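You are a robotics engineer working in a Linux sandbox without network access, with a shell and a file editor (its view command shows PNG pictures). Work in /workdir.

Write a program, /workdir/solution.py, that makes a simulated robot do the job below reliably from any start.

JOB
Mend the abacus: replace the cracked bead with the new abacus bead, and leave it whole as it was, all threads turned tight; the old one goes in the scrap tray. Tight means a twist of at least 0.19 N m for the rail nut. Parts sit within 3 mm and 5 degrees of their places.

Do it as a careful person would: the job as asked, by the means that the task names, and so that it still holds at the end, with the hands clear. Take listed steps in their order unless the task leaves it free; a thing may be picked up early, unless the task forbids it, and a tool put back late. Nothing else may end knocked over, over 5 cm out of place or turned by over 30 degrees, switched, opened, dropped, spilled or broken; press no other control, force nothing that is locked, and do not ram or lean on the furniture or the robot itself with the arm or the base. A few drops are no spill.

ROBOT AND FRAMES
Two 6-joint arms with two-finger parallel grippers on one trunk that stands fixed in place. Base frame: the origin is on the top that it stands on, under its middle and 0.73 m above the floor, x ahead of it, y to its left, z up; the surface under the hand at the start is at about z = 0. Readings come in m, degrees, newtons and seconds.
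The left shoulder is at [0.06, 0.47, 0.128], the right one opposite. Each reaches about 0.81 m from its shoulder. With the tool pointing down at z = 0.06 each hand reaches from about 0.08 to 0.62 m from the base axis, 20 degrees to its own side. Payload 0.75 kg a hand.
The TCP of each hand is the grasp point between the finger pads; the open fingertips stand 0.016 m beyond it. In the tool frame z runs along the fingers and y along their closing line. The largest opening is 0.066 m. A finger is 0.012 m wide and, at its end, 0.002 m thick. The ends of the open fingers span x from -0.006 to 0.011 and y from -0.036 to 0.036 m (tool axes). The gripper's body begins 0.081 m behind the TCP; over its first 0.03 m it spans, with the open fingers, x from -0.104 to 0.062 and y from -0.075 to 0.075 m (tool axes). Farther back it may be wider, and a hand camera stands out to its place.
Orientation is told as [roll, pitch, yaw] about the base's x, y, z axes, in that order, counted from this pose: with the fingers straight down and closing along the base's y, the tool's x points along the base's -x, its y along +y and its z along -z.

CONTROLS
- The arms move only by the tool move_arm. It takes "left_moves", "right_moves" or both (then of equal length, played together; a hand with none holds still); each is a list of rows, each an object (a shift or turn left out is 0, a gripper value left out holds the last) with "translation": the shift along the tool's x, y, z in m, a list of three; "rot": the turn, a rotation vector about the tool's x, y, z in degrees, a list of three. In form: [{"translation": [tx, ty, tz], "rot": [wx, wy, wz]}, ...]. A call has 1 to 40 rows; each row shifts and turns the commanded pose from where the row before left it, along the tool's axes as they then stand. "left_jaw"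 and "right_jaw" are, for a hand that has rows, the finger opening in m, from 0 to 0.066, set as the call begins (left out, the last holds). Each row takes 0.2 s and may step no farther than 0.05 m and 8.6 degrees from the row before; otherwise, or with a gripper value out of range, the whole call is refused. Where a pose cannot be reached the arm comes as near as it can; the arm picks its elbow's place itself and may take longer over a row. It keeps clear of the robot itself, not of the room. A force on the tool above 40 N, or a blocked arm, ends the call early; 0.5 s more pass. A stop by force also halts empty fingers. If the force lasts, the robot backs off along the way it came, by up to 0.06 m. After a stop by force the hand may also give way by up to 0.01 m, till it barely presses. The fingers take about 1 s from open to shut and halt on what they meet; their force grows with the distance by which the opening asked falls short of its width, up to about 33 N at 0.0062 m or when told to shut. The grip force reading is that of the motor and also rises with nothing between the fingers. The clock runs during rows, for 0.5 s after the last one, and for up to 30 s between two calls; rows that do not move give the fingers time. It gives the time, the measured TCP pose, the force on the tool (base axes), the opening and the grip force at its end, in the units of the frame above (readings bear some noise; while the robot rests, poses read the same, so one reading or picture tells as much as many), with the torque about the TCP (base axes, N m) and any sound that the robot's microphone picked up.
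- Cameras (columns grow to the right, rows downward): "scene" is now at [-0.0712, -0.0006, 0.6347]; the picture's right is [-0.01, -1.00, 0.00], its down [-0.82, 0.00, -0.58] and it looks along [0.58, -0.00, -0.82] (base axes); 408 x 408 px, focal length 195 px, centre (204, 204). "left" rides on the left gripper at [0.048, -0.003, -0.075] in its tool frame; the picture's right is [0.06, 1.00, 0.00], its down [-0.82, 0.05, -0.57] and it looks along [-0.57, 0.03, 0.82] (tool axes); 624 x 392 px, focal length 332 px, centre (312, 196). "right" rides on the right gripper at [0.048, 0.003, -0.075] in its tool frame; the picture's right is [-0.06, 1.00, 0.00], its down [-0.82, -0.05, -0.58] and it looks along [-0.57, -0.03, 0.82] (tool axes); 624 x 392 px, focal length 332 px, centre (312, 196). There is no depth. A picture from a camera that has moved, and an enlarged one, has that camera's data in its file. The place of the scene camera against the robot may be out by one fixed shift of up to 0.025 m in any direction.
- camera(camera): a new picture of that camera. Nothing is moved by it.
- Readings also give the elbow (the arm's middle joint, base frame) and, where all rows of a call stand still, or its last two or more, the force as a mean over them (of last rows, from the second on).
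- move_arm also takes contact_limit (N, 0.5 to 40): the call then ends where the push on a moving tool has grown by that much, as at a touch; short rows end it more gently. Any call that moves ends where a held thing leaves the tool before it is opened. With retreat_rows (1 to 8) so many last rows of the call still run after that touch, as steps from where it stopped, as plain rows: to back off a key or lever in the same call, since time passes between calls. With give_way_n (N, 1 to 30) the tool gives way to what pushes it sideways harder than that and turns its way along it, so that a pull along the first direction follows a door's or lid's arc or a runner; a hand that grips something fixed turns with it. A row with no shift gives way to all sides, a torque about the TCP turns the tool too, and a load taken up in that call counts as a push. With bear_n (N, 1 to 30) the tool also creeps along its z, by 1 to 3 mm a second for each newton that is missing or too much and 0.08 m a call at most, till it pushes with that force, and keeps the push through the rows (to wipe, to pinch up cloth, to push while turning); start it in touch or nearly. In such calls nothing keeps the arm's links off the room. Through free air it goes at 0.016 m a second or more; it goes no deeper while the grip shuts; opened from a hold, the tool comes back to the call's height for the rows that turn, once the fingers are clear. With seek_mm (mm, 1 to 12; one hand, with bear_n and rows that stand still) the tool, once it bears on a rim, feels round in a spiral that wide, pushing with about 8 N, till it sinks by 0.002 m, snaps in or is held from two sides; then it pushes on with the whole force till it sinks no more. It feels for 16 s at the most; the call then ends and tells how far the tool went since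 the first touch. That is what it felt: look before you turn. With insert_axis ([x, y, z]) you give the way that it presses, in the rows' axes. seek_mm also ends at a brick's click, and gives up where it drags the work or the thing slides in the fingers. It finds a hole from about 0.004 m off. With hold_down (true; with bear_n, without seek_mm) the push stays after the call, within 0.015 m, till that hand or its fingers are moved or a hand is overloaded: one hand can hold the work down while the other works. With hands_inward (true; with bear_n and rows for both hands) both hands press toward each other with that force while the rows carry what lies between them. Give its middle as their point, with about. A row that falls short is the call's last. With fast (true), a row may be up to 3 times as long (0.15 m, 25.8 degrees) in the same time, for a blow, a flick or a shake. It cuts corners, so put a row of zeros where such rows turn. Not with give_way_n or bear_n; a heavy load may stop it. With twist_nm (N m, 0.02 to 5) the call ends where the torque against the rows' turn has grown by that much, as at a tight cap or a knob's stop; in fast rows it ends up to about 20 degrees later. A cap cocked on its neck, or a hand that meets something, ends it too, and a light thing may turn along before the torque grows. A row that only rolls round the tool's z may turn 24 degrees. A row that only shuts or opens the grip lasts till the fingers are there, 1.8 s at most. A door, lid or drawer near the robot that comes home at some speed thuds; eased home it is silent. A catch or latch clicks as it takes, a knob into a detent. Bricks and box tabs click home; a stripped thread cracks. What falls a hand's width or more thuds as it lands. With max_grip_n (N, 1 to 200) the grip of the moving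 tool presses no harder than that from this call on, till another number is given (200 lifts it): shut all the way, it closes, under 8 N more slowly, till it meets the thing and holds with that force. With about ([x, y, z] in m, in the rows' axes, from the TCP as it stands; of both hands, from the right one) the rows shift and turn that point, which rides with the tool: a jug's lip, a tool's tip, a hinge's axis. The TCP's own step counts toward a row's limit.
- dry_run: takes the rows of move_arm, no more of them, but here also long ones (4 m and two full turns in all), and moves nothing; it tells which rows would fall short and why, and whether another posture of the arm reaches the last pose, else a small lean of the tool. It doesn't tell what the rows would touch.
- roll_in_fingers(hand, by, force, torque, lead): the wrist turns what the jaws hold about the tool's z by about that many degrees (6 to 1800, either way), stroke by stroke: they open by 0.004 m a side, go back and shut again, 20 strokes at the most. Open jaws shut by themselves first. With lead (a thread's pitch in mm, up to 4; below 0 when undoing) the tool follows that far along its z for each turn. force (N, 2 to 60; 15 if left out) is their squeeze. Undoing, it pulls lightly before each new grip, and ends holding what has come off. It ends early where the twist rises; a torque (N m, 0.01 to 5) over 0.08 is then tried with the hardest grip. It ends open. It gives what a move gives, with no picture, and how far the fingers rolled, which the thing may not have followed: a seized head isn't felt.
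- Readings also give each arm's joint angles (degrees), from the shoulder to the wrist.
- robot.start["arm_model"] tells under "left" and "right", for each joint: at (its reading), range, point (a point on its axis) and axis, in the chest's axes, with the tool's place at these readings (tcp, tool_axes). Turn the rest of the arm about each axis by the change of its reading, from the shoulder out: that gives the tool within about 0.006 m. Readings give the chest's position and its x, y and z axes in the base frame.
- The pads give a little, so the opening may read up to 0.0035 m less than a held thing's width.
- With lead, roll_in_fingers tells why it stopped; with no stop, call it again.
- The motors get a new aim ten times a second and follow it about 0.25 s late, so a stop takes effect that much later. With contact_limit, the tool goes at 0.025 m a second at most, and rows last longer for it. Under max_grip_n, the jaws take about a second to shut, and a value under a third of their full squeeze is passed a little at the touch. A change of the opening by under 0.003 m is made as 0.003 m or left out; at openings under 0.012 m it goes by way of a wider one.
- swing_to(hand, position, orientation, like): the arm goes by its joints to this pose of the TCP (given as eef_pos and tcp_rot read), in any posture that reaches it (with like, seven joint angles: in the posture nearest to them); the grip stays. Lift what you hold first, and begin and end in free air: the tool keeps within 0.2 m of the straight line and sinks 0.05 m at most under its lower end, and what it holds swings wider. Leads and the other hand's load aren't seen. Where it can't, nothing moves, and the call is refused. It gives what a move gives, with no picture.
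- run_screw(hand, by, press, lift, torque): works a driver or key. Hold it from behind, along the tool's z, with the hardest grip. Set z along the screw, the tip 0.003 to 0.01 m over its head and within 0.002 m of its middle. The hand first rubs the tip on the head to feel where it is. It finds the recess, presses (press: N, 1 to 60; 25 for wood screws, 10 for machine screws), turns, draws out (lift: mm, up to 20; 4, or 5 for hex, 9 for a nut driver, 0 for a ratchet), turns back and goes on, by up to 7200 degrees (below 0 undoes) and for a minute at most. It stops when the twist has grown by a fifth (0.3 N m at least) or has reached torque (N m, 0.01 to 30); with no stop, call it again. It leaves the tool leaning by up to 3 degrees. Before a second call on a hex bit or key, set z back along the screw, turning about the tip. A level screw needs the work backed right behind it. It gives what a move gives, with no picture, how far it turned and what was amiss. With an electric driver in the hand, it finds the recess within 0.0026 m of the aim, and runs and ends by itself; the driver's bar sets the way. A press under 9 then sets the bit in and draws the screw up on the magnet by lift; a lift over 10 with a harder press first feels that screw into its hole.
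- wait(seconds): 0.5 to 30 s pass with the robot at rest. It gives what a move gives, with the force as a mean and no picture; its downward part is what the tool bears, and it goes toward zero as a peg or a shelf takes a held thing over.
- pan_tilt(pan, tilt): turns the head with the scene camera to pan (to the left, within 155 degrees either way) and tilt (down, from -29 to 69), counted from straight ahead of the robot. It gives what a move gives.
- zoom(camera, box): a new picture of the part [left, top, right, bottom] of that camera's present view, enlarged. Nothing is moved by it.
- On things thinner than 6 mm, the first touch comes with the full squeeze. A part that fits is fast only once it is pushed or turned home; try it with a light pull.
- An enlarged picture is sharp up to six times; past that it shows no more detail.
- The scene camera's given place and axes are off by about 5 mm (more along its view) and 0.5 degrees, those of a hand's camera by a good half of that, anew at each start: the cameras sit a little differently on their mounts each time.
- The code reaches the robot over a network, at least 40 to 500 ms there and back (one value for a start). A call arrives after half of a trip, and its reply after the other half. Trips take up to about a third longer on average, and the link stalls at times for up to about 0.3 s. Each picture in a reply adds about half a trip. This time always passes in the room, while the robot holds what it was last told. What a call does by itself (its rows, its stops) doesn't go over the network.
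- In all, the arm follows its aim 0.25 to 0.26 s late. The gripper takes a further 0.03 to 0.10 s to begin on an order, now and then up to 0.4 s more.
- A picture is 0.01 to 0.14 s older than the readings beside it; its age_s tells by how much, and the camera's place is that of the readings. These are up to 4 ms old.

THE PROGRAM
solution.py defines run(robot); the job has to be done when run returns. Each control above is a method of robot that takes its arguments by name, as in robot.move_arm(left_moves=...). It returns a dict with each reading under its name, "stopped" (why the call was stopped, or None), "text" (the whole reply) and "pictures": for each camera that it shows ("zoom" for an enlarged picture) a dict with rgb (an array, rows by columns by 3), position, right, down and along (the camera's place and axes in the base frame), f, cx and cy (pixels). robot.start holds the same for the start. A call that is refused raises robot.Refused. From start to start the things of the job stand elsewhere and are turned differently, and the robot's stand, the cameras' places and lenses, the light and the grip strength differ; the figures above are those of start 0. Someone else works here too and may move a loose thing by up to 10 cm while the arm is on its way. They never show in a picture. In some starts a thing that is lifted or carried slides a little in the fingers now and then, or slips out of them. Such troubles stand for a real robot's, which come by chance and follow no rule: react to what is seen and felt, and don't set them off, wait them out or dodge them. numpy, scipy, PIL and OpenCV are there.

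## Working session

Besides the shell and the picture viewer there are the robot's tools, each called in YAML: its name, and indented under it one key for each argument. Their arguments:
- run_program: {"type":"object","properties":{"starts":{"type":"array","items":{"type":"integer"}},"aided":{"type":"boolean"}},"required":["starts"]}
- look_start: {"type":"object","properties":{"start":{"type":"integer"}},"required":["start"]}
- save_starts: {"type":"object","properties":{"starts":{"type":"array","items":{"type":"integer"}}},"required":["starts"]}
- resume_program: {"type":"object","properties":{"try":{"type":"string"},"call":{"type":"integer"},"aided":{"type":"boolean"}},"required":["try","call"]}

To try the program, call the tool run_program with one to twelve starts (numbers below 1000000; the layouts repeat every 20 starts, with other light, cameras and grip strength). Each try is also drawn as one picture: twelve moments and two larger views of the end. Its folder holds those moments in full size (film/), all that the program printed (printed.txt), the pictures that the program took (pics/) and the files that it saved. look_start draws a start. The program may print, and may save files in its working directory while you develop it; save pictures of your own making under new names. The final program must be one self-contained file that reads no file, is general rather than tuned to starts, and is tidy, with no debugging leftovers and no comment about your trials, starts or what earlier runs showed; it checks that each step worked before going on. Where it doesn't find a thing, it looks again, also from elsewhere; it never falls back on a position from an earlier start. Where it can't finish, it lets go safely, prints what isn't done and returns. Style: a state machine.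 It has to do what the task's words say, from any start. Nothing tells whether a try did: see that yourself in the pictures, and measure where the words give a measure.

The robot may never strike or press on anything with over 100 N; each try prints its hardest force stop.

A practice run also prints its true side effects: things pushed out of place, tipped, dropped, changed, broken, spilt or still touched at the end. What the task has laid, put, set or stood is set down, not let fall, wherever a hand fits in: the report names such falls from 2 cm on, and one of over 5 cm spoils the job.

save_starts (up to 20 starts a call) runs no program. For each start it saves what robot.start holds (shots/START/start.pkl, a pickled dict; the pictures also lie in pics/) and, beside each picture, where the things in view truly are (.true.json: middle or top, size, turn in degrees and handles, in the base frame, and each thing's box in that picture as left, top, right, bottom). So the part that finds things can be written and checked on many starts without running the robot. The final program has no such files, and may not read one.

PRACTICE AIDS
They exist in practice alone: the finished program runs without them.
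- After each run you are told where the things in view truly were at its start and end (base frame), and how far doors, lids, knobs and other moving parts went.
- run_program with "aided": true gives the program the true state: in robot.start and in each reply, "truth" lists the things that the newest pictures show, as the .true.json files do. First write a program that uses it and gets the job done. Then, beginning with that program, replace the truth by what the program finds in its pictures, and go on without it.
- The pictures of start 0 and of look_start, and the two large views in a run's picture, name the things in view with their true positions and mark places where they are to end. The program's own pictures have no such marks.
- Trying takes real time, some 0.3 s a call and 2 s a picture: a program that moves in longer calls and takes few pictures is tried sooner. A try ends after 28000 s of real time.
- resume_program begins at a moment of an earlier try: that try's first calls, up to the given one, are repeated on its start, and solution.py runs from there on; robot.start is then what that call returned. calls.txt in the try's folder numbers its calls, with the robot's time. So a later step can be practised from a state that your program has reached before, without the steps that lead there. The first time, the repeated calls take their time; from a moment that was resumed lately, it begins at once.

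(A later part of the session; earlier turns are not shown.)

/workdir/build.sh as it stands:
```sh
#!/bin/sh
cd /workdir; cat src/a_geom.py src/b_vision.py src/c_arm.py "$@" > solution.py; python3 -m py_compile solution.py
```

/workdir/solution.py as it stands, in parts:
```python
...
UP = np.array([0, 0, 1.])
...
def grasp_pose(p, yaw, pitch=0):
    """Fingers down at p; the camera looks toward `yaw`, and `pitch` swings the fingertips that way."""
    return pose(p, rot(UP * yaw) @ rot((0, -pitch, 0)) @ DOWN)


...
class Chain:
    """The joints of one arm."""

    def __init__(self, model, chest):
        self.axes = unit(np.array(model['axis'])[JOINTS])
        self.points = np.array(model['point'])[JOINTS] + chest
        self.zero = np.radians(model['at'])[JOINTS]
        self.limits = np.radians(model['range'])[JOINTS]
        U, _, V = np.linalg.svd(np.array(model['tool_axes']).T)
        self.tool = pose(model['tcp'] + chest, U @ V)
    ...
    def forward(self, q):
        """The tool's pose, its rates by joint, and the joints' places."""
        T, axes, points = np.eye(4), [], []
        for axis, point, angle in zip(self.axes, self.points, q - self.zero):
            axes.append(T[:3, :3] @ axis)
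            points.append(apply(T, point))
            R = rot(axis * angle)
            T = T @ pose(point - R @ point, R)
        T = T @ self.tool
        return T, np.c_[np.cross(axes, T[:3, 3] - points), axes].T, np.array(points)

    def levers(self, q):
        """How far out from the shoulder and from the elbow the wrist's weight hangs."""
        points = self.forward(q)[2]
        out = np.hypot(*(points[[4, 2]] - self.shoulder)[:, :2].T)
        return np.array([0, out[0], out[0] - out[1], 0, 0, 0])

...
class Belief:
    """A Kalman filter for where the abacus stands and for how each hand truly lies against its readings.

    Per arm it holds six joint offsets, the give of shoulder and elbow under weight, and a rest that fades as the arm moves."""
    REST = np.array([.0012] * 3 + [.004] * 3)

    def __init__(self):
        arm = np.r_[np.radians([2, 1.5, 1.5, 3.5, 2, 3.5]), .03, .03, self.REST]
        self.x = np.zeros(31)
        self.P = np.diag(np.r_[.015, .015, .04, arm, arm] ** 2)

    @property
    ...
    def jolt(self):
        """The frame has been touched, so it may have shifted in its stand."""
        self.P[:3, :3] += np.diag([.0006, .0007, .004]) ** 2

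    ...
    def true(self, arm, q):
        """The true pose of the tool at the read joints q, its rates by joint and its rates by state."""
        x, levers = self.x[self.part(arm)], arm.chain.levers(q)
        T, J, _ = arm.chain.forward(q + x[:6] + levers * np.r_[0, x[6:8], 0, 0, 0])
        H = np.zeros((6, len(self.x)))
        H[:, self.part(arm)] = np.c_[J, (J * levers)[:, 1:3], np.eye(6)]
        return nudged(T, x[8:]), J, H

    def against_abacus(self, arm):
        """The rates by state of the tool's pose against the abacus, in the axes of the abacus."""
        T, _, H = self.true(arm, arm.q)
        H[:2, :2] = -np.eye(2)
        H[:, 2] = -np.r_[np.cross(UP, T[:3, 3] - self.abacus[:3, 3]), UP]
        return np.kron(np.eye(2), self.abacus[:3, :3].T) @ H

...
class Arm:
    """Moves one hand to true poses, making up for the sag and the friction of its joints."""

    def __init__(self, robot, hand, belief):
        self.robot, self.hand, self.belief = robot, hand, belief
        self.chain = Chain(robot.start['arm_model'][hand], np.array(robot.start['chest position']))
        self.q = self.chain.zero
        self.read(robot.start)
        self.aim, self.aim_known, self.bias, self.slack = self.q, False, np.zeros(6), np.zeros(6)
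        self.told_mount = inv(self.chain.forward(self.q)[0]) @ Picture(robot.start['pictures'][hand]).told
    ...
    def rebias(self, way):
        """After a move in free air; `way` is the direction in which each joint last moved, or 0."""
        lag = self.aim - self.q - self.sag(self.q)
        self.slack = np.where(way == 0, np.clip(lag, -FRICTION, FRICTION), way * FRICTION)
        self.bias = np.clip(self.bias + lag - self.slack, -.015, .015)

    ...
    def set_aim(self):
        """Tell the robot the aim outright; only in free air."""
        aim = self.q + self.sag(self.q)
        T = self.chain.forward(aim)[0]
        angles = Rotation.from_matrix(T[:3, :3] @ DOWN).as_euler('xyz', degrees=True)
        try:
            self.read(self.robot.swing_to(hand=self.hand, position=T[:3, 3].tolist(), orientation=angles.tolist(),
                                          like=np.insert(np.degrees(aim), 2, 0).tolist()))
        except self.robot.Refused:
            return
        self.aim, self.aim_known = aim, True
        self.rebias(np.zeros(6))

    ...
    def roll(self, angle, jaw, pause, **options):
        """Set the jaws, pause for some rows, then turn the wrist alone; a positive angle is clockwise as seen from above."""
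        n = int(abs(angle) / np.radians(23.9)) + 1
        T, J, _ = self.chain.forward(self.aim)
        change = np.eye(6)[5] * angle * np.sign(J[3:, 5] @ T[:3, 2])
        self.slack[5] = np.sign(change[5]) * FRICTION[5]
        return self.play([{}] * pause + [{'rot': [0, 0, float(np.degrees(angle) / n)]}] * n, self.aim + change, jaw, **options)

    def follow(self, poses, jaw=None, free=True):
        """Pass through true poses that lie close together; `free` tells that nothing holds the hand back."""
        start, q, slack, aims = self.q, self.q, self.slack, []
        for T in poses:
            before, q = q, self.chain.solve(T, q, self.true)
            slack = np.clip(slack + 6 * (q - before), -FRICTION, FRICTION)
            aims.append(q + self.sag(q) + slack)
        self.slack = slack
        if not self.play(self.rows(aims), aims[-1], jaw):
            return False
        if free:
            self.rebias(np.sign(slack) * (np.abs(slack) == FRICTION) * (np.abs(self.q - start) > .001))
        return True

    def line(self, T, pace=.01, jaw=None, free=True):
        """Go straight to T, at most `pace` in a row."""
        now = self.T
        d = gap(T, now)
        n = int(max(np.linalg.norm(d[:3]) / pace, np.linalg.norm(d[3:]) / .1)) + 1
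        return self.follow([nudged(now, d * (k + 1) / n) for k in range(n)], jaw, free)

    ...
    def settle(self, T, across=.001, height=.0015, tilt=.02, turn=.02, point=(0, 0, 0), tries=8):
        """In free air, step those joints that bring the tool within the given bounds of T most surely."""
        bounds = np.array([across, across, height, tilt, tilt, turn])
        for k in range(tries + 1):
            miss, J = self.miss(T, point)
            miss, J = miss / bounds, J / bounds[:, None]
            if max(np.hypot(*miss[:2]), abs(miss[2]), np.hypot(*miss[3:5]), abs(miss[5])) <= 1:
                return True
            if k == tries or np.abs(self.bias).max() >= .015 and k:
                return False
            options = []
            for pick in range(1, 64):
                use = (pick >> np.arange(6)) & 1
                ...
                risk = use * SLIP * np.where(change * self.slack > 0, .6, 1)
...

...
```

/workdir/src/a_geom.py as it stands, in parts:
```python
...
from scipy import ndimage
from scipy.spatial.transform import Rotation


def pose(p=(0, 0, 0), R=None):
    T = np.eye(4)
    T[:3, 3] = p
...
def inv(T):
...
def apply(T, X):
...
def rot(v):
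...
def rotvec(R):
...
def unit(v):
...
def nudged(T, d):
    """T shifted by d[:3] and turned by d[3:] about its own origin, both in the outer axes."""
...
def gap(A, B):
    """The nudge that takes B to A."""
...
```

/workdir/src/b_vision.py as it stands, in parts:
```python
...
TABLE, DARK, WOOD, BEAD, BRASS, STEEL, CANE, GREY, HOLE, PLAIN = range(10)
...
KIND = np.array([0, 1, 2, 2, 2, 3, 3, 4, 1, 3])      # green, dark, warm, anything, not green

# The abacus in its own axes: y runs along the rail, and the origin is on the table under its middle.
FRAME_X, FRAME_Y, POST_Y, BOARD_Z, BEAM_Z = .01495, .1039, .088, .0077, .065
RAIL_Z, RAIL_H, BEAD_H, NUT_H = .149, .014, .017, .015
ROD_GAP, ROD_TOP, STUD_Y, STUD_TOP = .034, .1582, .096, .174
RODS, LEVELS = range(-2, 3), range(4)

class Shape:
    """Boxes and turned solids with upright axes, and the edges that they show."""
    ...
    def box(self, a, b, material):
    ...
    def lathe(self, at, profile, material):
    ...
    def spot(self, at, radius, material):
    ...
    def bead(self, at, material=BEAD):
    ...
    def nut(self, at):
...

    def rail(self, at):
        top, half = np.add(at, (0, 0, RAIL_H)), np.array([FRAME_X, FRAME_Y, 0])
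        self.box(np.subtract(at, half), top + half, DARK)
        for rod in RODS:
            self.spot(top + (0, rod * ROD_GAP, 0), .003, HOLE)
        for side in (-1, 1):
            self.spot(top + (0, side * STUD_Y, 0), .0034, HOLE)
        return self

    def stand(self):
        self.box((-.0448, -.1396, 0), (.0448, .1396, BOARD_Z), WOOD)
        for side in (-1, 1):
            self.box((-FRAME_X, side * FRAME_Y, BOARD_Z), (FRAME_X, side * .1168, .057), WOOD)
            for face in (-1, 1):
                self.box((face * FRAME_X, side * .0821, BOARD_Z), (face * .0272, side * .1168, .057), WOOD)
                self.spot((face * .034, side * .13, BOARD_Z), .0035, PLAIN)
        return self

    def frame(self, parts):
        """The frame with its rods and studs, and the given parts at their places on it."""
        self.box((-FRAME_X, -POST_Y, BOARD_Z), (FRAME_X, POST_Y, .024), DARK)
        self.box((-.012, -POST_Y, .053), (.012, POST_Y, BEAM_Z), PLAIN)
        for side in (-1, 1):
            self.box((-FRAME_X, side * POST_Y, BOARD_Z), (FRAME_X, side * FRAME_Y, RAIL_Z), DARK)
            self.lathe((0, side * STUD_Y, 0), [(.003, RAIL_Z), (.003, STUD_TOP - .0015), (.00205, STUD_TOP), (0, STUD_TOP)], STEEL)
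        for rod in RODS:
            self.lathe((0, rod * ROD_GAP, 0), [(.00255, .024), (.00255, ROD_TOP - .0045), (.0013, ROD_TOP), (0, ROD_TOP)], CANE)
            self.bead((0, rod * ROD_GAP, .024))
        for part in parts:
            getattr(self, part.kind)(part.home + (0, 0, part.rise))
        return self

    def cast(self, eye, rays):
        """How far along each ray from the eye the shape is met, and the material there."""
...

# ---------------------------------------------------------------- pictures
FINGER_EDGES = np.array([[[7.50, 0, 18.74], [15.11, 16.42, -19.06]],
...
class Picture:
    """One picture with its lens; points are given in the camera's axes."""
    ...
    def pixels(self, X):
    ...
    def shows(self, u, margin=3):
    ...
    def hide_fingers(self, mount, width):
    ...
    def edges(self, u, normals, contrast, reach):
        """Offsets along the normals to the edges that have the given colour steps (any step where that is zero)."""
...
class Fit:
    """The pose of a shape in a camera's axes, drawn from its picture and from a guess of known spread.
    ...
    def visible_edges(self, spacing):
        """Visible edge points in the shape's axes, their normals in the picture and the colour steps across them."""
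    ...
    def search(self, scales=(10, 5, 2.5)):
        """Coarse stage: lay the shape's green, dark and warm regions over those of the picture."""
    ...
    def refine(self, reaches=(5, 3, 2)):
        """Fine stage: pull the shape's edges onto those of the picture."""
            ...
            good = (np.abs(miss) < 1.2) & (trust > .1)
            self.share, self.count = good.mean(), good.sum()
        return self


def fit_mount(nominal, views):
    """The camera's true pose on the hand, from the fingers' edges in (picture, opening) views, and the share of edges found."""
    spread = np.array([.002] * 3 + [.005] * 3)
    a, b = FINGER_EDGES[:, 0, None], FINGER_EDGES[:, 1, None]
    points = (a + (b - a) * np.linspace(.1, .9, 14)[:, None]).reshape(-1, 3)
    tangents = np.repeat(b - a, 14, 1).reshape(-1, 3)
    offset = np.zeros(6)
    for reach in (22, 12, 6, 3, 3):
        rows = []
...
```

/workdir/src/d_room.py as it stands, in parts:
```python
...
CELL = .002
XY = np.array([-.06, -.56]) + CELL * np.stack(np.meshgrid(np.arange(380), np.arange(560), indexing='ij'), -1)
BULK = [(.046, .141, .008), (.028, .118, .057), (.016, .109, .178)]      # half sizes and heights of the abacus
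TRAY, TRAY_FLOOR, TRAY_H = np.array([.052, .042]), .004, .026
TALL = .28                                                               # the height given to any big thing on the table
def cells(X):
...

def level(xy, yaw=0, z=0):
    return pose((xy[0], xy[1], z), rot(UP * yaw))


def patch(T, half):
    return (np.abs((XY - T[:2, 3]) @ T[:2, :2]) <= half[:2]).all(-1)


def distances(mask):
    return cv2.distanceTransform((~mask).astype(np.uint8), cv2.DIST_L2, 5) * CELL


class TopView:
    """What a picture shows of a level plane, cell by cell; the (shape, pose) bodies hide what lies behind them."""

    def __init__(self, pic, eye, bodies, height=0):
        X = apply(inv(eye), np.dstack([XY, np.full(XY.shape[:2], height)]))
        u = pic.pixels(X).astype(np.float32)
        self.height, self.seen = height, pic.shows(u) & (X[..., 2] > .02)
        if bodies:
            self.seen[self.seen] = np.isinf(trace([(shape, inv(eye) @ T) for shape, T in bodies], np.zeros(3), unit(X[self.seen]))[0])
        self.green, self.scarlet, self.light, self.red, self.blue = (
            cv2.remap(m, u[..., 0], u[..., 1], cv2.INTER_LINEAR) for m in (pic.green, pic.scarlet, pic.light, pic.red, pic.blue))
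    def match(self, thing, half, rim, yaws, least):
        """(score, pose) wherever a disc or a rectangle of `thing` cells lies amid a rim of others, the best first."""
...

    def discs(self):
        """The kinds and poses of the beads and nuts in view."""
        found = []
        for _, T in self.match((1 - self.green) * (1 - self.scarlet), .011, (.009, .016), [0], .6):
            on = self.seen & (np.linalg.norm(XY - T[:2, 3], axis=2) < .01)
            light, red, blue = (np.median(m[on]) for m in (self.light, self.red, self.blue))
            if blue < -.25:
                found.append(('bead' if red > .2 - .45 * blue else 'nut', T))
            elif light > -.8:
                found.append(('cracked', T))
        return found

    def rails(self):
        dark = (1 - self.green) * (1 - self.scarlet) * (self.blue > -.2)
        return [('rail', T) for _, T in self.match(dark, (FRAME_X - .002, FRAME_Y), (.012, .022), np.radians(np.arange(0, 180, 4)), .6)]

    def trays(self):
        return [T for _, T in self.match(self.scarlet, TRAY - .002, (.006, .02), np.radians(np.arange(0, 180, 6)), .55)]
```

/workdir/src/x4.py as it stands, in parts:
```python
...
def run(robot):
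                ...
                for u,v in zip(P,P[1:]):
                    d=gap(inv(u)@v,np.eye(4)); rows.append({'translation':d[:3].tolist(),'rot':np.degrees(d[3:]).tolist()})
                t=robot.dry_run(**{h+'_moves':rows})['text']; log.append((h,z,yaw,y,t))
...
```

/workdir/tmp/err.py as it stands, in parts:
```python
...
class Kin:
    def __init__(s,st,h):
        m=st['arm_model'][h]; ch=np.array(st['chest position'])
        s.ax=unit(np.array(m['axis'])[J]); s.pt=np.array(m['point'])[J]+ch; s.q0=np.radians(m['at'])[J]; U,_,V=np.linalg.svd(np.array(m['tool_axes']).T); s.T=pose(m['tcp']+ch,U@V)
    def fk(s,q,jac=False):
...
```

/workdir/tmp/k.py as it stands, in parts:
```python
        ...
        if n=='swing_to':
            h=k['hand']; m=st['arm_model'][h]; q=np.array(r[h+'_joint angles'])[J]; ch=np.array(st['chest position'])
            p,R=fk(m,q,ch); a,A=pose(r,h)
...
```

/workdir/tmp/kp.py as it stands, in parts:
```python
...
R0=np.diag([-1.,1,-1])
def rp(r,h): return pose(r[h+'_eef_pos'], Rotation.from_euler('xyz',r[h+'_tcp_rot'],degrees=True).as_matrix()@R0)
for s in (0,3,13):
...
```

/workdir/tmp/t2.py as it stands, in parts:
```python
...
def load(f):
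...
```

```bash
cd /workdir && python3 - <<'E'
s=open('src/b_vision.py').read()
s=s.replace('''# The abacus in its own axes: y runs along the rail, and the origin is on the table under its middle.
FRAME_X, FRAME_Y, POST_Y, BOARD_Z, BEAM_Z = .01495, .1039, .088, .0077, .065''','''# The abacus in its own axes: x runs along the rail, and the origin is on the table under its middle.
FRAME_X, FRAME_Y, POST_X, BOARD_Z, BEAM_Z = .1039, .01495, .088, .0077, .065''').replace("ROD_GAP, ROD_TOP, STUD_Y, STUD_TOP","ROD_GAP, ROD_TOP, STUD_X, STUD_TOP")
a=s.index("    def rail(self"); b=s.index("    def cast(self")
s=s[:a]+'''    def rail(self, at):
        top, half = np.add(at, (0, 0, RAIL_H)), np.array([FRAME_X, FRAME_Y, 0])
        self.box(np.subtract(at, half), top + half, DARK)
        for rod in RODS:
            self.spot(top + (rod * ROD_GAP, 0, 0), .003, HOLE)
        for end in (-1, 1):
            self.spot(top + (end * STUD_X, 0, 0), .0034, HOLE)
        return self

    def stand(self):
        self.box((-.1396, -.0448, 0), (.1396, .0448, BOARD_Z), WOOD)
        for end in (-1, 1):
            self.box((end * FRAME_X, -FRAME_Y, BOARD_Z), (end * .1168, FRAME_Y, .057), WOOD)
            for face in (-1, 1):
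                self.box((end * .0821, face * FRAME_Y, BOARD_Z), (end * .1168, face * .0272, .057), WOOD)
                self.spot((end * .13, face * .034, BOARD_Z), .0035, PLAIN)
        return self

    def frame(self, parts):
        """The frame with its rods and studs, and the given parts at their places on it."""
        self.box((-POST_X, -FRAME_Y, BOARD_Z), (POST_X, FRAME_Y, .024), DARK)
        self.box((-POST_X, -.012, .053), (POST_X, .012, BEAM_Z), PLAIN)
        for end in (-1, 1):
            self.box((end * POST_X, -FRAME_Y, BOARD_Z), (end * FRAME_X, FRAME_Y, RAIL_Z), DARK)
            self.lathe((end * STUD_X, 0, 0), [(.003, RAIL_Z), (.003, STUD_TOP - .0015), (.00205, STUD_TOP), (0, STUD_TOP)], STEEL)
        for rod in RODS:
            self.lathe((rod * ROD_GAP, 0, 0), [(.00255, .024), (.00255, ROD_TOP - .0045), (.0013, ROD_TOP), (0, ROD_TOP)], CANE)
            self.bead((rod * ROD_GAP, 0, .024))
        for part in parts:
            getattr(self, part.kind)(part.home)
        return self

'''+s[b:]
s=s.replace("RODS, LEVELS = range(-2, 3), range(4)","RODS, TIERS = range(-2, 3), range(4)")
open('src/b_vision.py','w').write(s)

s=open('src/a_geom.py').read()
s=s.replace("from scipy.spatial.transform import Rotation\n","from scipy.spatial.transform import Rotation\n\n# ---------------------------------------------------------------- poses\nUP = np.array([0, 0, 1.])\n")
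s+='''

def level(xy, yaw=0, z=0):
    return pose((xy[0], xy[1], z), rot(UP * yaw))


def raised(T, height):
    return pose(UP * height) @ T


def heading(T):
    return np.arctan2(-T[..., 0, 1], T[..., 1, 1])


def wrap(angle):
    return (angle + np.pi) % (2 * np.pi) - np.pi


def angle_between(A, B):
    """The angle between the z axes of two poses."""
    return np.arccos(np.clip(A[:3, 2] @ B[:3, 2], -1, 1))
'''
open('src/a_geom.py','w').write(s)
E
cat > src/c_arm.py <<'E'


# ---------------------------------------------------------------- arms
HANDS = ('left', 'right')
JOINTS = [0, 1, 3, 4, 5, 6]
DOWN = np.diag([-1., 1, -1])
FRICTION = np.radians([.25, .58, .52, .19, .17, .35])      # how far a joint trails its aim, either way
SLIP = np.radians([.13, .2, .18, .07, .08, .12])           # how unevenly a joint makes a small step
STRETCH = .592                                             # the farthest that the wrist is sent from the shoulder
SWING = np.radians(75)                                     # the farthest that an arm is swung toward the trunk
TWIST = np.radians(155)                                    # the farthest that the wrist is rolled either way
WIDE = .066


class Stopped(Exception):
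    """A move ended early, or the hand no longer holds its load."""


def grasp_pose(p, yaw, pitch=0):
    """Fingers down at p; the camera looks toward `yaw`, and `pitch` swings the fingertips that way."""
    return pose(p, rot(UP * yaw) @ rot((0, -pitch, 0)) @ DOWN)


class Chain:
    """The joints of one arm."""

    def __init__(self, model, chest):
        self.axes = unit(np.array(model['axis'])[JOINTS])
        self.points = np.array(model['point'])[JOINTS] + chest
        self.zero = np.radians(model['at'])[JOINTS]
        U, _, V = np.linalg.svd(np.array(model['tool_axes']).T)
        self.tool = pose(model['tcp'] + chest, U @ V)
        self.shoulder = self.points[1]
        self.wrist = apply(inv(self.tool), self.points[4])
        self.upper, self.fore = np.linalg.norm(self.points[[1, 4]] - self.points[2], axis=1)

    def forward(self, q):
        """The tool's pose, its rates by joint, and the joints' places."""
        T, axes, points = np.eye(4), [], []
        for axis, point, angle in zip(self.axes, self.points, q - self.zero):
            axes.append(T[:3, :3] @ axis)
            points.append(apply(T, point))
            R = rot(axis * angle)
            T = T @ pose(point - R @ point, R)
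        T = T @ self.tool
        return T, np.c_[np.cross(axes, T[:3, 3] - points), axes].T, np.array(points)

    def levers(self, q):
        """How far out from the shoulder and from the elbow the wrist's weight hangs."""
        points = self.forward(q)[2]
        out = np.hypot(*(points[[4, 2]] - self.shoulder)[:, :2].T)
        return np.array([0, out[0], out[0] - out[1], 0, 0, 0])

    def solve(self, T, q, forward=None):
        for _ in range(40):
            now, J = (forward or self.forward)(q)[:2]
            miss = gap(T, now)
            if np.abs(miss).max() < 2e-6:
                break
            change = np.linalg.solve(J.T @ J + 1e-6 * np.eye(6), J.T @ miss)
            q = q + change / max(1, np.abs(change).max() / .3)
        return q

    def azimuth(self, p):
        return np.arctan2(p[..., 1] - self.shoulder[1], p[..., 0] - self.shoulder[0])

    def wrist_at(self, T):
        return T[..., :3, :3] @ self.wrist + T[..., :3, 3]

    def elbow_at(self, T):
        out = self.wrist_at(T) - self.shoulder
        length = np.linalg.norm(out, axis=-1, keepdims=True)
        along = (length ** 2 + self.upper ** 2 - self.fore ** 2) / (2 * length)
        over = unit(np.cross(np.cross(out, UP), out))
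        return self.shoulder + out * along / length + over * np.sqrt(np.maximum(self.upper ** 2 - along ** 2, 0))

    def roll_at(self, T):
        return wrap(heading(T) - self.azimuth(self.wrist_at(T)))


class Belief:
    """A Kalman filter for where the abacus stands and for how each hand truly lies against its readings.

    Per arm it holds six joint offsets, the give of shoulder and elbow under weight, and a rest that fades as the arm moves."""
    REST = np.array([.0012] * 3 + [.004] * 3)

    def __init__(self):
        arm = np.r_[np.radians([2, 1.5, 1.5, 3.5, 2, 3.5]), .03, .03, self.REST]
        self.x = np.zeros(31)
        self.P = np.diag(np.r_[.015, .015, .03, arm, arm] ** 2)

    @property
    def abacus(self):
        return level(self.x[:2], self.x[2])

    def jolt(self):
        """The frame has been touched, so it may have shifted in its stand."""
        self.P[:3, :3] += np.diag([.0006, .0006, .004]) ** 2

    @staticmethod
    def share_of(arm):
        return 3 + 14 * HANDS.index(arm.hand) + np.arange(14)

    def true(self, arm, q):
        """The true pose of the tool at the read joints q, its rates by joint and its rates by state."""
        x, levers = self.x[self.share_of(arm)], arm.chain.levers(q)
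        T, J, _ = arm.chain.forward(q + x[:6] + levers * np.r_[0, x[6:8], 0, 0, 0])
        H = np.zeros((6, len(self.x)))
        H[:, self.share_of(arm)] = np.c_[J, (J * levers)[:, 1:3], np.eye(6)]
        return nudged(T, x[8:]), J, H

    def against_abacus(self, arm):
        """The rates by state of the tool's pose against the abacus, in the axes of the abacus."""
        T, _, H = self.true(arm, arm.q)
        H[:2, :2] = -np.eye(2)
        H[:, 2] = -np.r_[np.cross(UP, T[:3, 3] - self.abacus[:3, 3]), UP]
        return np.kron(np.eye(2), self.abacus[:3, :3].T) @ H

    def doubt(self, H):
        return np.sqrt(np.diag(H @ self.P @ H.T))

    def fade(self, arm, travel):
        keep, rest = np.exp(-travel / 1.2), self.share_of(arm)[8:]
        self.x[rest] *= keep
        self.P[rest] *= keep
        self.P[:, rest] *= keep
        self.P[rest, rest] += (1 - keep ** 2) * self.REST ** 2

    def learn(self, H, miss, noise):
        gain = self.P @ H.T @ np.linalg.inv(H @ self.P @ H.T + noise)
        self.x += gain @ miss
        self.P -= gain @ H @ self.P
        self.P = (self.P + self.P.T) / 2


class Arm:
    """Moves one hand to true poses, making up for the sag and the friction of its joints."""

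    def __init__(self, robot, hand, belief):
        self.robot, self.hand, self.belief = robot, hand, belief
        self.side = 1 if hand == 'left' else -1
        self.chain = Chain(robot.start['arm_model'][hand], np.array(robot.start['chest position']))
        self.q, self.bias = self.chain.zero, np.zeros(6)
        self.load, self.hold = None, np.eye(4)      # the part in the fingers, and its pose in the tool's axes
        self.read(robot.start)
        self.lose_aim()
        self.mount = self.told_mount = inv(self.chain.forward(self.q)[0]) @ Picture(robot.start['pictures'][hand]).told
        belief.learn(self.true(self.q)[2][:3], np.zeros(3), np.eye(3) * .006 ** 2)

    # readings
    def locate(self, T, near):
        q = self.chain.solve(T, near)
        self.belief.fade(self, np.linalg.norm((q - self.q) * (1, 1, 1, 1, 1, .3)))
        self.q = q

    def read(self, reply):
        R = Rotation.from_euler('xyz', reply[self.hand + '_tcp_rot'], degrees=True).as_matrix() @ DOWN
        self.locate(pose(reply[self.hand + '_eef_pos'], R), np.radians(reply[self.hand + '_joint angles'])[JOINTS])
        self.width = reply[self.hand + '_width']
        return reply

    def picture(self):
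        pic = Picture(self.robot.camera(camera=self.hand)['pictures'][self.hand])
        self.locate(pic.told @ inv(self.told_mount), self.q)
        pic.hide_fingers(self.mount, self.width)
        return pic

    def true(self, q):
        return self.belief.true(self, q)

    @property
    def T(self):
        return self.true(self.q)[0]

    @property
    def eye(self):
        return self.T @ self.mount

    @property
    def tip(self):
        """The point of the tool whose place counts: the underside of the load, or the spot between the pads."""
        return self.hold[:3, 3] if self.load else UP * .009

    def grips(self, part):
        return -.007 < self.width - part.width < .003

    def miss(self, T):
        """How far the tip and the tool's turn are from what T asks, and the rates of that by joint."""
        now, J, _ = self.true(self.q)
        J = np.r_[J[:3] + np.cross(J[3:].T, now[:3, :3] @ self.tip).T, J[3:]]
        return np.r_[apply(T, self.tip) - apply(now, self.tip), gap(T, now)[3:]], J

    # reach
    def overreach(self, T):
        """The level shift that would bring the wrist within the arm's length and within its swing."""
        wrist = self.chain.wrist_at(T)
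        out = wrist - self.chain.shoulder
        flat = out * (1, 1, 0)
        length, radius = (np.linalg.norm(v, axis=-1, keepdims=True) for v in (out, flat))
        swing = -self.side * self.chain.azimuth(wrist)[..., None] - self.belief.x[self.belief.share_of(self)[0]]
        return self.side * np.cross(UP, flat) * np.maximum(swing - SWING, 0) - flat / radius * np.maximum(length - STRETCH, 0)

    def within_reach(self, T):
        """T, leant about the tip as far as the arm's reach asks."""
        for _ in range(30):
            shift, tip = self.overreach(T), apply(T, self.tip)
            if np.linalg.norm(shift) < 5e-5 or T[2, 2] > -.6:
                break
            lever = self.chain.wrist_at(T) - tip
            R = rot(np.cross(lever, shift) / max(lever @ lever, 2 * np.linalg.norm(shift)))
            T = pose(tip - R @ tip, R) @ T
        return T

    # the aim of the joints, which they trail by their sag and their slack
    def sag(self, q):
        return self.bias + np.radians([0, .6, -.5, 0, 0, 0]) + np.radians([0, -3.6, 0, 0, 0, 0]) * self.chain.levers(q)

    def rebias(self, way):
        """After a move in free air; `way` is the direction in which each joint last moved, or 0."""
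        lag = self.aim - self.q - self.sag(self.q)
        self.slack = np.where(way == 0, np.clip(lag, -FRICTION, FRICTION), way * FRICTION)
        self.bias = np.clip(self.bias + lag - self.slack, -.02, .02)

    def lose_aim(self):
        self.aim, self.aim_known, self.slack = self.q, False, np.clip(-self.sag(self.q), -FRICTION, FRICTION)

    def set_aim(self):
        """Tell the robot the aim outright; only in free air."""
        self.bias = np.zeros(6)
        aim = self.q + self.sag(self.q)
        T = self.chain.forward(aim)[0]
        angles = Rotation.from_matrix(T[:3, :3] @ DOWN).as_euler('xyz', degrees=True)
        try:
            self.read(self.robot.swing_to(hand=self.hand, position=T[:3, 3].tolist(), orientation=angles.tolist(),
                                          like=np.insert(np.degrees(aim), 2, 0).tolist()))
        except self.robot.Refused:
            return
        self.aim, self.aim_known = aim, True
        self.rebias(np.zeros(6))

    def rows(self, aims):
        poses, rows = [self.chain.forward(q)[0] for q in [self.aim] + aims], []
        for a, b in zip(poses, poses[1:]):
            d = gap(inv(a) @ b, np.eye(4))
            n = int(max(np.linalg.norm(d[:3]) / .045, np.linalg.norm(d[3:]) / .145)) + 1
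            rows += [{'translation': (rot(-d[3:] * k / n) @ d[:3] / n).tolist(), 'rot': np.degrees(d[3:] / n).tolist()} for k in range(n)]
        return rows

    def play(self, rows, aim, jaw=None, **options):
        if jaw is not None:
            options[self.hand + '_jaw'] = float(jaw)
        self.aim = aim
        for k in range(0, len(rows), 40):
            reason = self.read(self.robot.move_arm(**{self.hand + '_moves': rows[k:k + 40]}, **options))['stopped']
            if reason:
                self.lose_aim()
                raise Stopped(reason)
        if self.load and self.width < self.load.width / 3:
            raise Stopped('the fingers are empty')

    # moves
    def grip(self, jaw, force=200):
        self.play([{}], self.aim, jaw, max_grip_n=force)

    def roll(self, angle, jaw=None, pause=0):
        """Set the jaws, pause for some rows, then turn the wrist alone; a positive angle is clockwise as seen from above."""
        n = int(abs(angle) / np.radians(23.9)) + 1
        T, J, _ = self.chain.forward(self.aim)
        change = np.eye(6)[5] * angle * np.sign(J[3:, 5] @ T[:3, 2])
        self.slack[5] = np.sign(change[5]) * FRICTION[5]
        self.play([{}] * pause + [{'rot': [0, 0, float(np.degrees(angle) / n)]}] * n, self.aim + change, jaw)

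    def follow(self, poses, jaw=None, free=True):
        """Pass through true poses that lie close together; `free` tells that nothing holds the hand back."""
        start, q, slack, aims = self.q, self.q, self.slack, []
        for T in poses:
            before, q = q, self.chain.solve(self.within_reach(T), q, self.true)
            slack = np.clip(slack + 6 * (q - before), -FRICTION, FRICTION)
            aims.append(q + self.sag(q) + slack)
        self.slack = slack
        self.play(self.rows(aims), aims[-1], jaw)
        if free:
            self.rebias(np.sign(slack) * (np.abs(slack) == FRICTION) * (np.abs(self.q - start) > .001))

    def line(self, T, pace=.01, jaw=None, free=True):
        """Go straight to T, at most `pace` in a row."""
        now = self.T
        d = gap(T, now)
        n = int(max(np.linalg.norm(d[:3]) / pace, np.linalg.norm(d[3:]) / .1)) + 1
        self.follow([nudged(now, d * (k + 1) / n) for k in range(n)], jaw, free)

    def route(self, end, height):
        """Poses that lead up from here, across at the given height, and down to `end`."""
        ends = []
        for T in (self.T, end):
            yaw = self.chain.azimuth(self.chain.wrist_at(T)) + self.chain.roll_at(T)
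            ends.append(np.r_[T[:3, 3], yaw, rotvec(rot(-UP * yaw) @ T[:3, :3] @ DOWN)])
        tops = [np.r_[e[:2], max(e[2], height), e[3:]] for e in ends]
        way = []
        for a, b in zip([ends[0]] + tops, tops + [ends[1]]):
            n = int(max(np.linalg.norm((b - a)[:3]) / .03, np.linalg.norm((b - a)[3:]) / .13) + .99)
            way += [a + (b - a) * (k + 1) / n for k in range(n)] + [b] * min(n, 2)
        return [self.within_reach(pose(w[:3], rot(UP * w[3]) @ rot(w[4:]) @ DOWN)) for w in way[:-1] or ends[1:]]

    def settle(self, T, across=.001, height=.0015, tilt=.02, turn=.02, tries=6):
        """In free air, step those joints that bring the tool within the given bounds of T most surely."""
        T, bounds = self.within_reach(T), np.array([across, across, height, tilt, tilt, turn])
        for k in range(tries + 1):
            miss, J = self.miss(T)
            miss, J = miss / bounds, J / bounds[:, None]
            if max(np.hypot(*miss[:2]), abs(miss[2]), np.hypot(*miss[3:5]), abs(miss[5])) <= 1:
                return True
            if k == tries:
                return False
            options = []
            for pick in range(1, 64):
                use = (pick >> np.arange(6)) & 1
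                change = np.linalg.solve((J * use).T @ (J * use) + 300 * np.eye(6), (J * use).T @ miss)
                risk = use * SLIP * np.where(change * self.slack > 0, .6, 1)
                options.append((((miss - J @ change) ** 2).sum() + ((J * risk) ** 2).sum(), change * use))
            change = min(options, key=lambda option: option[0])[1]
            way, before = np.sign(change), self.q
            aim = self.aim + change + way * np.maximum(.8 * (FRICTION - way * self.slack), .1 * FRICTION)
            self.play(self.rows([aim]), aim)
            self.rebias(way * ((self.q - before) * way > np.minimum(.3 * np.abs(change), .001)))
E
python3 - <<'E'
s=open('/workdir/src/d_room.py').read()
s=s.replace("BULK = [(.046, .141, .008), (.028, .118, .057), (.016, .109, .178)] ","BULK = [(.141, .046, .008), (.118, .028, .057), (.109, .016, .178)] ")
s=s.replace('''def level(xy, yaw=0, z=0):
    return pose((xy[0], xy[1], z), rot(UP * yaw))


''','')
a=s.index("    def discs(self)")
s=s[:a]+'''    def discs(self):
        """The kinds and poses of the beads and nuts in view."""
        found = []
        for _, T in self.match((1 - self.green) * (1 - self.scarlet), .011, (.009, .016), [0], .68):
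            on = self.seen & (np.linalg.norm(XY - T[:2, 3], axis=2) < .01)
            light, red, blue = (np.median(m[on]) for m in (self.light, self.red, self.blue))
            if -blue > max(1.27 * red, .2):
                found.append(('nut', T))
            elif red > .43 and blue < -.25:
                found.append(('bead', T))
            elif red < .35 and blue > -.13 and light > -.8:
                found.append(('cracked', T))
        return found

    def rails(self):
        dark = (1 - self.green) * (1 - self.scarlet) * (self.blue > -.2)
        return [('rail', T) for _, T in self.match(dark, (FRAME_X, FRAME_Y - .002), (.012, .022), np.radians(np.arange(0, 180, 4)), .68)]

    def trays(self):
        return [T for _, T in self.match(self.scarlet, TRAY - .002, (.006, .02), np.radians(np.arange(0, 180, 6)), .6)]


def hand_points(opening):
    """Points on the gripper's body, its camera and its fingers, in the tool's axes, each with a radius."""
    points = [(x, y, -.081, 0) for x in np.linspace(-.104, .062, 8) for y in np.linspace(-.075, .075, 7)]
    points += [(x, y, -.063, 0) for x in (.04, .066) for y in (-.02, .02)]
    points += [(0, 0, -.14, .05), (0, 0, -.2, .04)]
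    for share in (0, .25, .5, .75):
        y, z = opening / 2 + .003 + .035 * share, .016 - .09 * share
        points += [(x, side * y, z, 0) for x in (-.003 - .03 * share, .009 + .02 * share) for side in (-1, 1)]
    return np.array(points)


class Room:
    """What stands on the table, as layers of known height, and how much room that leaves an arm."""

    def __init__(self, belief):
        self.belief = belief
        self.bare, self.taken = np.zeros((2, *XY.shape[:2]), bool)

    def note(self, view):
        self.bare |= ndimage.binary_opening(view.seen & (view.green > .5), iterations=3)
        self.taken |= view.seen & (view.green <= .5) & (view.scarlet < .5)

    def layers(self, low):
        """Height and distance map of the big things, the trunk, the abacus, and the given mask of low things."""
        labels, _ = ndimage.label(ndimage.binary_opening(self.taken & ~self.bare, iterations=3))
        big = (np.bincount(labels.ravel())[labels] * CELL ** 2 > .012) & (labels > 0)
        masks = [(TALL, big), (1, np.linalg.norm(XY, axis=2) < .045), (TRAY_H, low)]
        masks += [(bulk[2], patch(self.belief.abacus, np.array(bulk))) for bulk in BULK]
        return [(height, distances(mask)) for height, mask in masks if mask.any()]

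    @staticmethod
    def clearance(arm, tools, layers, opening):
        """For each tool pose, how near the hand, its load and the forearm come to anything."""
        tools, points = np.array(tools), hand_points(opening)
        if arm.load:
            points = np.r_[points, np.c_[apply(arm.hold, arm.load.spine + UP * .014), np.full(len(arm.load.spine), .015)]]
        X = np.einsum('mij,nj->mni', tools[:, :3, :3], points[:, :3]) + tools[:, None, :3, 3]
        wrist, elbow = arm.chain.wrist_at(tools)[:, None], arm.chain.elbow_at(tools)[:, None]
        X = np.concatenate([X, wrist + (elbow - wrist) * np.array([[.15], [.3], [.45], [.6]])], 1)
        at, radii = cells(X), np.r_[points[:, 3], [.03] * 4]
        return np.min([(np.hypot(away[at], np.maximum(X[..., 2] - height, 0)) - radii).min(1) for height, away in layers], 0)
'''
open('/workdir/src/d_room.py','w').write(s)
E
cat > src/e_eyes.py <<'E'


# ---------------------------------------------------------------- the parts, and keeping track of them
class Part:
    """A bead, a nut or the rail. Its origin is the middle of its underside; `home` is its place in the axes of the abacus."""

    def __init__(self, kind, name, home, where='abacus'):
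        self.kind, self.name, self.home = kind, name, np.array(home, float)
        self.where = where                  # abacus, stud (a nut that is not tight), hand, table, tray or lost
        self.T, self.rise = None, 0         # its last known pose off the abacus; how far a nut stands over its seat
        self.arm, self.tries = None, 0      # the arm that serves its place; the attempts made at its present step
        self.shape = getattr(Shape(), kind)((0, 0, 0))
        self.width = {'nut': .025, 'rail': .03}.get(kind, .028)
        self.entry = STUD_TOP if kind in ('nut', 'rail') else ROD_TOP
        self.spine = np.outer(np.linspace(-.09, .09, 9) if kind == 'rail' else [0], (1, 0, 0))

    def hold(self, pitch=0):
        """Its pose in the tool's axes when well gripped. A nut sits on the wrist's axis; over a bead the gripper's body tips up a little."""
        pitch += .03 * (self.kind in ('bead', 'cracked'))
        return pose((0 if self.kind == 'nut' else .002, 0, .009)) @ inv(grasp_pose(UP * .0085, 0, pitch))


class Eyes:
    """Finds the abacus, the parts and the tray in pictures."""

    def __init__(self, robot, belief, room):
        self.robot, self.belief, self.room = robot, belief, room
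        self.nuts = [Part('nut', name + ' rail nut', (end * STUD_X, 0, RAIL_Z + RAIL_H)) for name, end in (('near', -1), ('far', 1))]
        self.rail = Part('rail', 'rail', (0, 0, RAIL_Z))
        self.beads = {(rod, tier): Part('bead', 'bead', (rod * ROD_GAP, 0, BEAM_Z + tier * BEAD_H)) for rod in RODS for tier in TIERS}
        self.parts = [*self.nuts, self.rail, *self.beads.values()]
        self.tray, self.abacus_in_scene, self.mistakes = None, None, []
        self.stand, self.bulk = Shape().stand(), Shape()
        for size in BULK:
            self.bulk.box(np.add(size, .004) * (-1, -1, 0), np.add(size, .004), PLAIN)

    def lying(self, where):
        return [part for part in self.parts if part.where == where]

    def home(self, part, height=None, yaw=0):
        """The part's pose at its place, or over it with its underside at the given height."""
        return self.belief.abacus @ level(part.home, yaw, part.home[2] + part.rise if height is None else height)

    def frame(self, without=None):
        return Shape().frame([part for part in self.lying('abacus') if part is not without])

    def loose_bodies(self, arm, without=None):
        """The load and any loose nut, in the camera's axes."""
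        bodies = [(part, inv(arm.eye) @ self.home(part)) for part in self.lying('stud')] + [(arm.load, inv(arm.mount) @ arm.hold)]
        return [(part.shape, T) for part, T in bodies if part and part is not without]

    # the scene camera
    def scene(self, middle=None, radius=None):
        """A picture of the scene camera, or of a part of its view."""
        pic = Picture(self.robot.camera(camera='scene')['pictures']['scene'])
        return pic if middle is None else self.enlarged(pic, middle, radius)

    def enlarged(self, pic, middle, radius):
        X = apply(inv(pic.told), middle)
        half = min(pic.f * radius / X[2], pic.size.min() / 2)
        u = np.clip(pic.pixels(X), half, pic.size - half)
        return Picture(self.robot.zoom(camera='scene', box=np.r_[u - half, u + half].round().tolist())['pictures']['zoom'], pic.table)

    def scene_eye(self, pic):
        return pose(self.belief.abacus[:3, 3] - self.abacus_in_scene) @ pic.told

    def find_abacus(self):
        """Its pose as the scene camera has it, or None."""
        whole = self.scene()
        view = TopView(whole, whole.told, [], .05)
        timber = view.seen & (view.red > .25) & (view.blue < -.12) & (XY[..., 0] > .05)
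        labels, count = ndimage.label(ndimage.binary_closing(timber, iterations=5))
        blobs = sorted((XY[labels == k + 1] for k in range(count)), key=lambda blob: abs(np.log(len(blob) * CELL ** 2 / .025)))
        shape = self.frame().stand()
        for blob in (blob for blob in blobs[:3] if len(blob) > 500):
            middle, (x, y) = blob.mean(0), np.linalg.eigh(np.cov(blob.T))[1][:, 1]
            pic = self.enlarged(whole, (*middle, .07), .19)
            for turn in (0, .4, -.4, .8, -.8, 1.2, -1.2, 1.6):
                guess = inv(pic.told) @ level(middle, np.arctan2(y, x) + turn)
                fit = Fit(pic, shape, guess, [.025, .025, .015, .008, .008, .15]).search((20, 10, 5, 2.5)).refine()
                if fit.share > .7 and fit.count > 150:
                    self.abacus_in_scene = (pic.told @ fit.T)[:3, 3]
                    return pic.told @ fit.T
        return None

    # the abacus in a hand's camera
    def fit_frame(self, arm, pic, spread, without=None):
        guess, pivot = inv(arm.eye) @ self.belief.abacus, apply(inv(self.belief.abacus), arm.T[:3, 3])
        others = [(self.stand, guess)] + self.loose_bodies(arm) + ([(without.shape, inv(arm.eye) @ self.home(without))] if without else [])
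        shape = self.frame(without)
        fit = Fit(pic, shape, guess, spread, others, pivot).refine()
        if fit.share < .7:
            fit = max(fit, Fit(pic, shape, guess, 1.5 * spread, others, pivot).search((5, 2.5)).refine(), key=lambda f: f.share)
        return fit if fit.share > .5 and fit.count > 30 else None

    def sight(self, arm, pic, without=None):
        """Learn from the picture how the hand lies against the frame; True if that was seen."""
        belief, floor = self.belief, np.repeat([.0012, .005], 3)
        H = belief.against_abacus(arm)
        if (belief.doubt(H) > np.repeat([.003, .015], 3)).any():
            fit = Fit(pic, self.frame().stand(), inv(arm.eye) @ belief.abacus, 1.5 * belief.doubt(H) + floor, self.loose_bodies(arm),
                      apply(inv(belief.abacus), arm.T[:3, 3])).search((20, 10, 5, 2.5)).refine()
            if fit.share < .6 or fit.count < 100:
                return False
            belief.learn(H, -fit.offset, 40 * np.linalg.inv(fit.information) + np.diag(np.repeat([.001, .003], 3) ** 2))
            H = belief.against_abacus(arm)
        fit = self.fit_frame(arm, pic, 1.5 * belief.doubt(H) + floor, without)
        if fit:
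            belief.learn(H, -fit.offset, 6 * np.linalg.inv(fit.information) + np.diag(np.repeat([.0002, .001], 3) ** 2))
        return fit is not None

    def redness(self, arm, pic):
        """How red each bead over the beam looks, where it can be seen."""
        u = np.stack(np.meshgrid(*(np.arange(0, n, 4) for n in pic.size)), -1).reshape(-1, 2)
        u = u[pic.shows(u)]
        eye = inv(self.belief.abacus) @ arm.eye
        rays = pic.rays(u) @ eye[:3, :3].T
        depth, material = self.frame().cast(eye[:3, 3], rays)
        u, X = u[material == BEAD], eye[:3, 3] + rays[material == BEAD] * depth[material == BEAD, None]
        places = np.c_[np.round(X[:, 0] / ROD_GAP), np.floor((X[:, 2] - BEAM_Z) / BEAD_H)]
        samples = {place: pic.red[u[:, 1], u[:, 0]][(places == place).all(1)] for place in self.beads}
        return {place: np.median(red) for place, red in samples.items() if len(red) >= 6}

    # single parts in a hand's camera
    def fit_part(self, arm, pic, part, guess, spread):
        """The part's pose in the tool's axes, from a guess of it, or None."""
        abacus = inv(arm.eye) @ self.belief.abacus
        others = [(self.stand, abacus), (self.frame(part), abacus)] + self.loose_bodies(arm, part)
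        fit = Fit(pic, part.shape, inv(arm.mount) @ guess, spread, others, UP * .0085).search().refine()
        return arm.mount @ fit.T if fit.share > .55 and fit.count > 20 and fit.likeness() > .6 else None

    def gauge(self, arm, pic):
        """Measure how the load lies in the fingers; True if it was seen."""
        for ease in (1, 3):
            spread = np.array([.002 * ease, .0007, .002 * ease, .015, .06 * ease, .015 if arm.load.kind == 'rail' else 1e-4])
            hold = self.fit_part(arm, pic, arm.load, arm.hold, spread)
            if hold is not None:
                arm.hold = hold
                return True
        return False

    def find_on_stud(self, arm, pic, nut):
        """The true pose of a nut that sits on its stud, or None; its rise is noted."""
        guess = inv(arm.T) @ self.home(nut)
        seen = self.fit_part(arm, pic, nut, guess, [.002, .002, .003, .02, .02, 1e-4])
        if seen is None:
            return None
        nut.rise = (arm.T @ seen)[2, 3] - nut.home[2]
        return arm.T @ seen

    def load_on_frame(self, arm):
        """The pose of the load in the frame's own axes, from one picture of both, or None."""
        pic = arm.picture()
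        if self.gauge(arm, pic):
            fit = self.fit_frame(arm, pic, np.array([.002, .002, .003, .01, .015, .008]))
            if fit:
                return inv(arm.mount @ fit.T) @ arm.hold
        return None

    def find_on_table(self, arm, part):
        """Look closely at the part where it should lie, and note its pose; True if it is there."""
        pic = arm.picture()
        self.room.note(self.top_view(arm, pic, 0))
        guess = part.T
        if part.kind != 'rail':
            found = self.strays(self.top_view(arm, pic, .009).discs(), part)
            guess = level(min(found + [part.T] * (not found), key=lambda T: np.linalg.norm((T - part.T)[:2, 3]))[:2, 3], heading(arm.T))
        seen = self.fit_part(arm, pic, part, inv(arm.T) @ guess, [.005, .005, .003, .01, .01, .05 if part.kind == 'rail' else 1e-4])
        if seen is None:
            return False
        T, _, H = arm.true(arm.q)
        lever = T[:3, :3] @ seen[:3, 3]
        self.belief.learn((H[2] + np.cross(H[3:].T, lever)[:, 2])[None], [-(T @ seen)[2, 3]], [[.001 ** 2]])
        T = arm.T @ seen
        part.T = level(T[:2, 3], heading(T))
        return True

    # the table
    def top_view(self, arm, pic, height):
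        return TopView(pic, arm.eye, [(self.bulk, self.belief.abacus)] + ([(arm.load.shape, arm.T @ arm.hold)] if arm.load else []), height)

    def strays(self, found, part):
        """Those poses among the found things that could be this part's, as no other part is known to lie there."""
        taken = [other.T for other in self.lying('table') if other is not part and other.kind == part.kind]
        return [T for kind, T in found if kind == part.kind and all(np.linalg.norm((T - U)[:2, 3]) > .02 for U in taken)]

    def scan(self, view_at):
        """Take in the table, the tray and any lost part from a picture, given as top views by height; returns the cells seen."""
        floor = view_at(0)
        self.room.note(floor)
        for T in view_at(TRAY_H * .7).trays()[:1]:
            self.tray = T
        view = view_at(.009)
        for part in self.lying('lost'):
            for T in self.strays(view.rails() if part.kind == 'rail' else view.discs(), part):
                if sum(np.linalg.norm(T[:2, 3] - xy) < .02 for xy in self.mistakes) < 2:
                    flipped = part.T is not None and np.cos(heading(T) - heading(part.T)) < 0
                    part.where, part.T = 'table', T @ level((0, 0), np.pi * flipped)
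                    break
        return floor.seen

    def scan_hand(self, arm):
        pic = arm.picture()
        return self.scan(lambda height: self.top_view(arm, pic, height))

    def scan_scene(self):
        whole, seen = self.scene(), False
        for pic in [whole] + [self.enlarged(whole, (.26, y, 0), .28) for y in (.17, -.17)]:
            seen = seen | self.scan(lambda height: TopView(pic, self.scene_eye(pic), [(self.bulk, self.belief.abacus)], height))
        return seen

    def low_things(self, without=None, tray=True):
        """The cells under the parts on the table and under the tray."""
        mask = np.zeros(XY.shape[:2], bool)
        for part in self.lying('table'):
            if part is not without:
                mask |= patch(part.T, np.array([FRAME_X if part.kind == 'rail' else .014, .015]))
        return mask | patch(self.tray, TRAY) if tray and self.tray is not None else mask
E
python3 - <<'E'
s=open('/workdir/src/b_vision.py').read()
s=s.replace('''            self.share, self.count = good.mean(), good.sum()
        return self
''','''            self.share, self.count = good.mean(), good.sum()
        return self

    def likeness(self):
        """How well the picture has the shape's colours just inside its edges."""
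        points, normals, _ = self.visible_edges(4)
        u = self.pic.pixels(apply(self.T, np.r_[points, points])) + 5 * np.r_[normals, -normals]
        _, material, body = self.seen(u)
        keep = (body == 0) & (material != TABLE) & (material != HOLE) & self.pic.shows(u)
        x, y = u[keep].round().astype(int).T
        return self.pic.kinds[y, x, KIND[material[keep]]].mean() if keep.any() else 0
''')
open('/workdir/src/b_vision.py','w').write(s)
E
```

```text
(no output)
```

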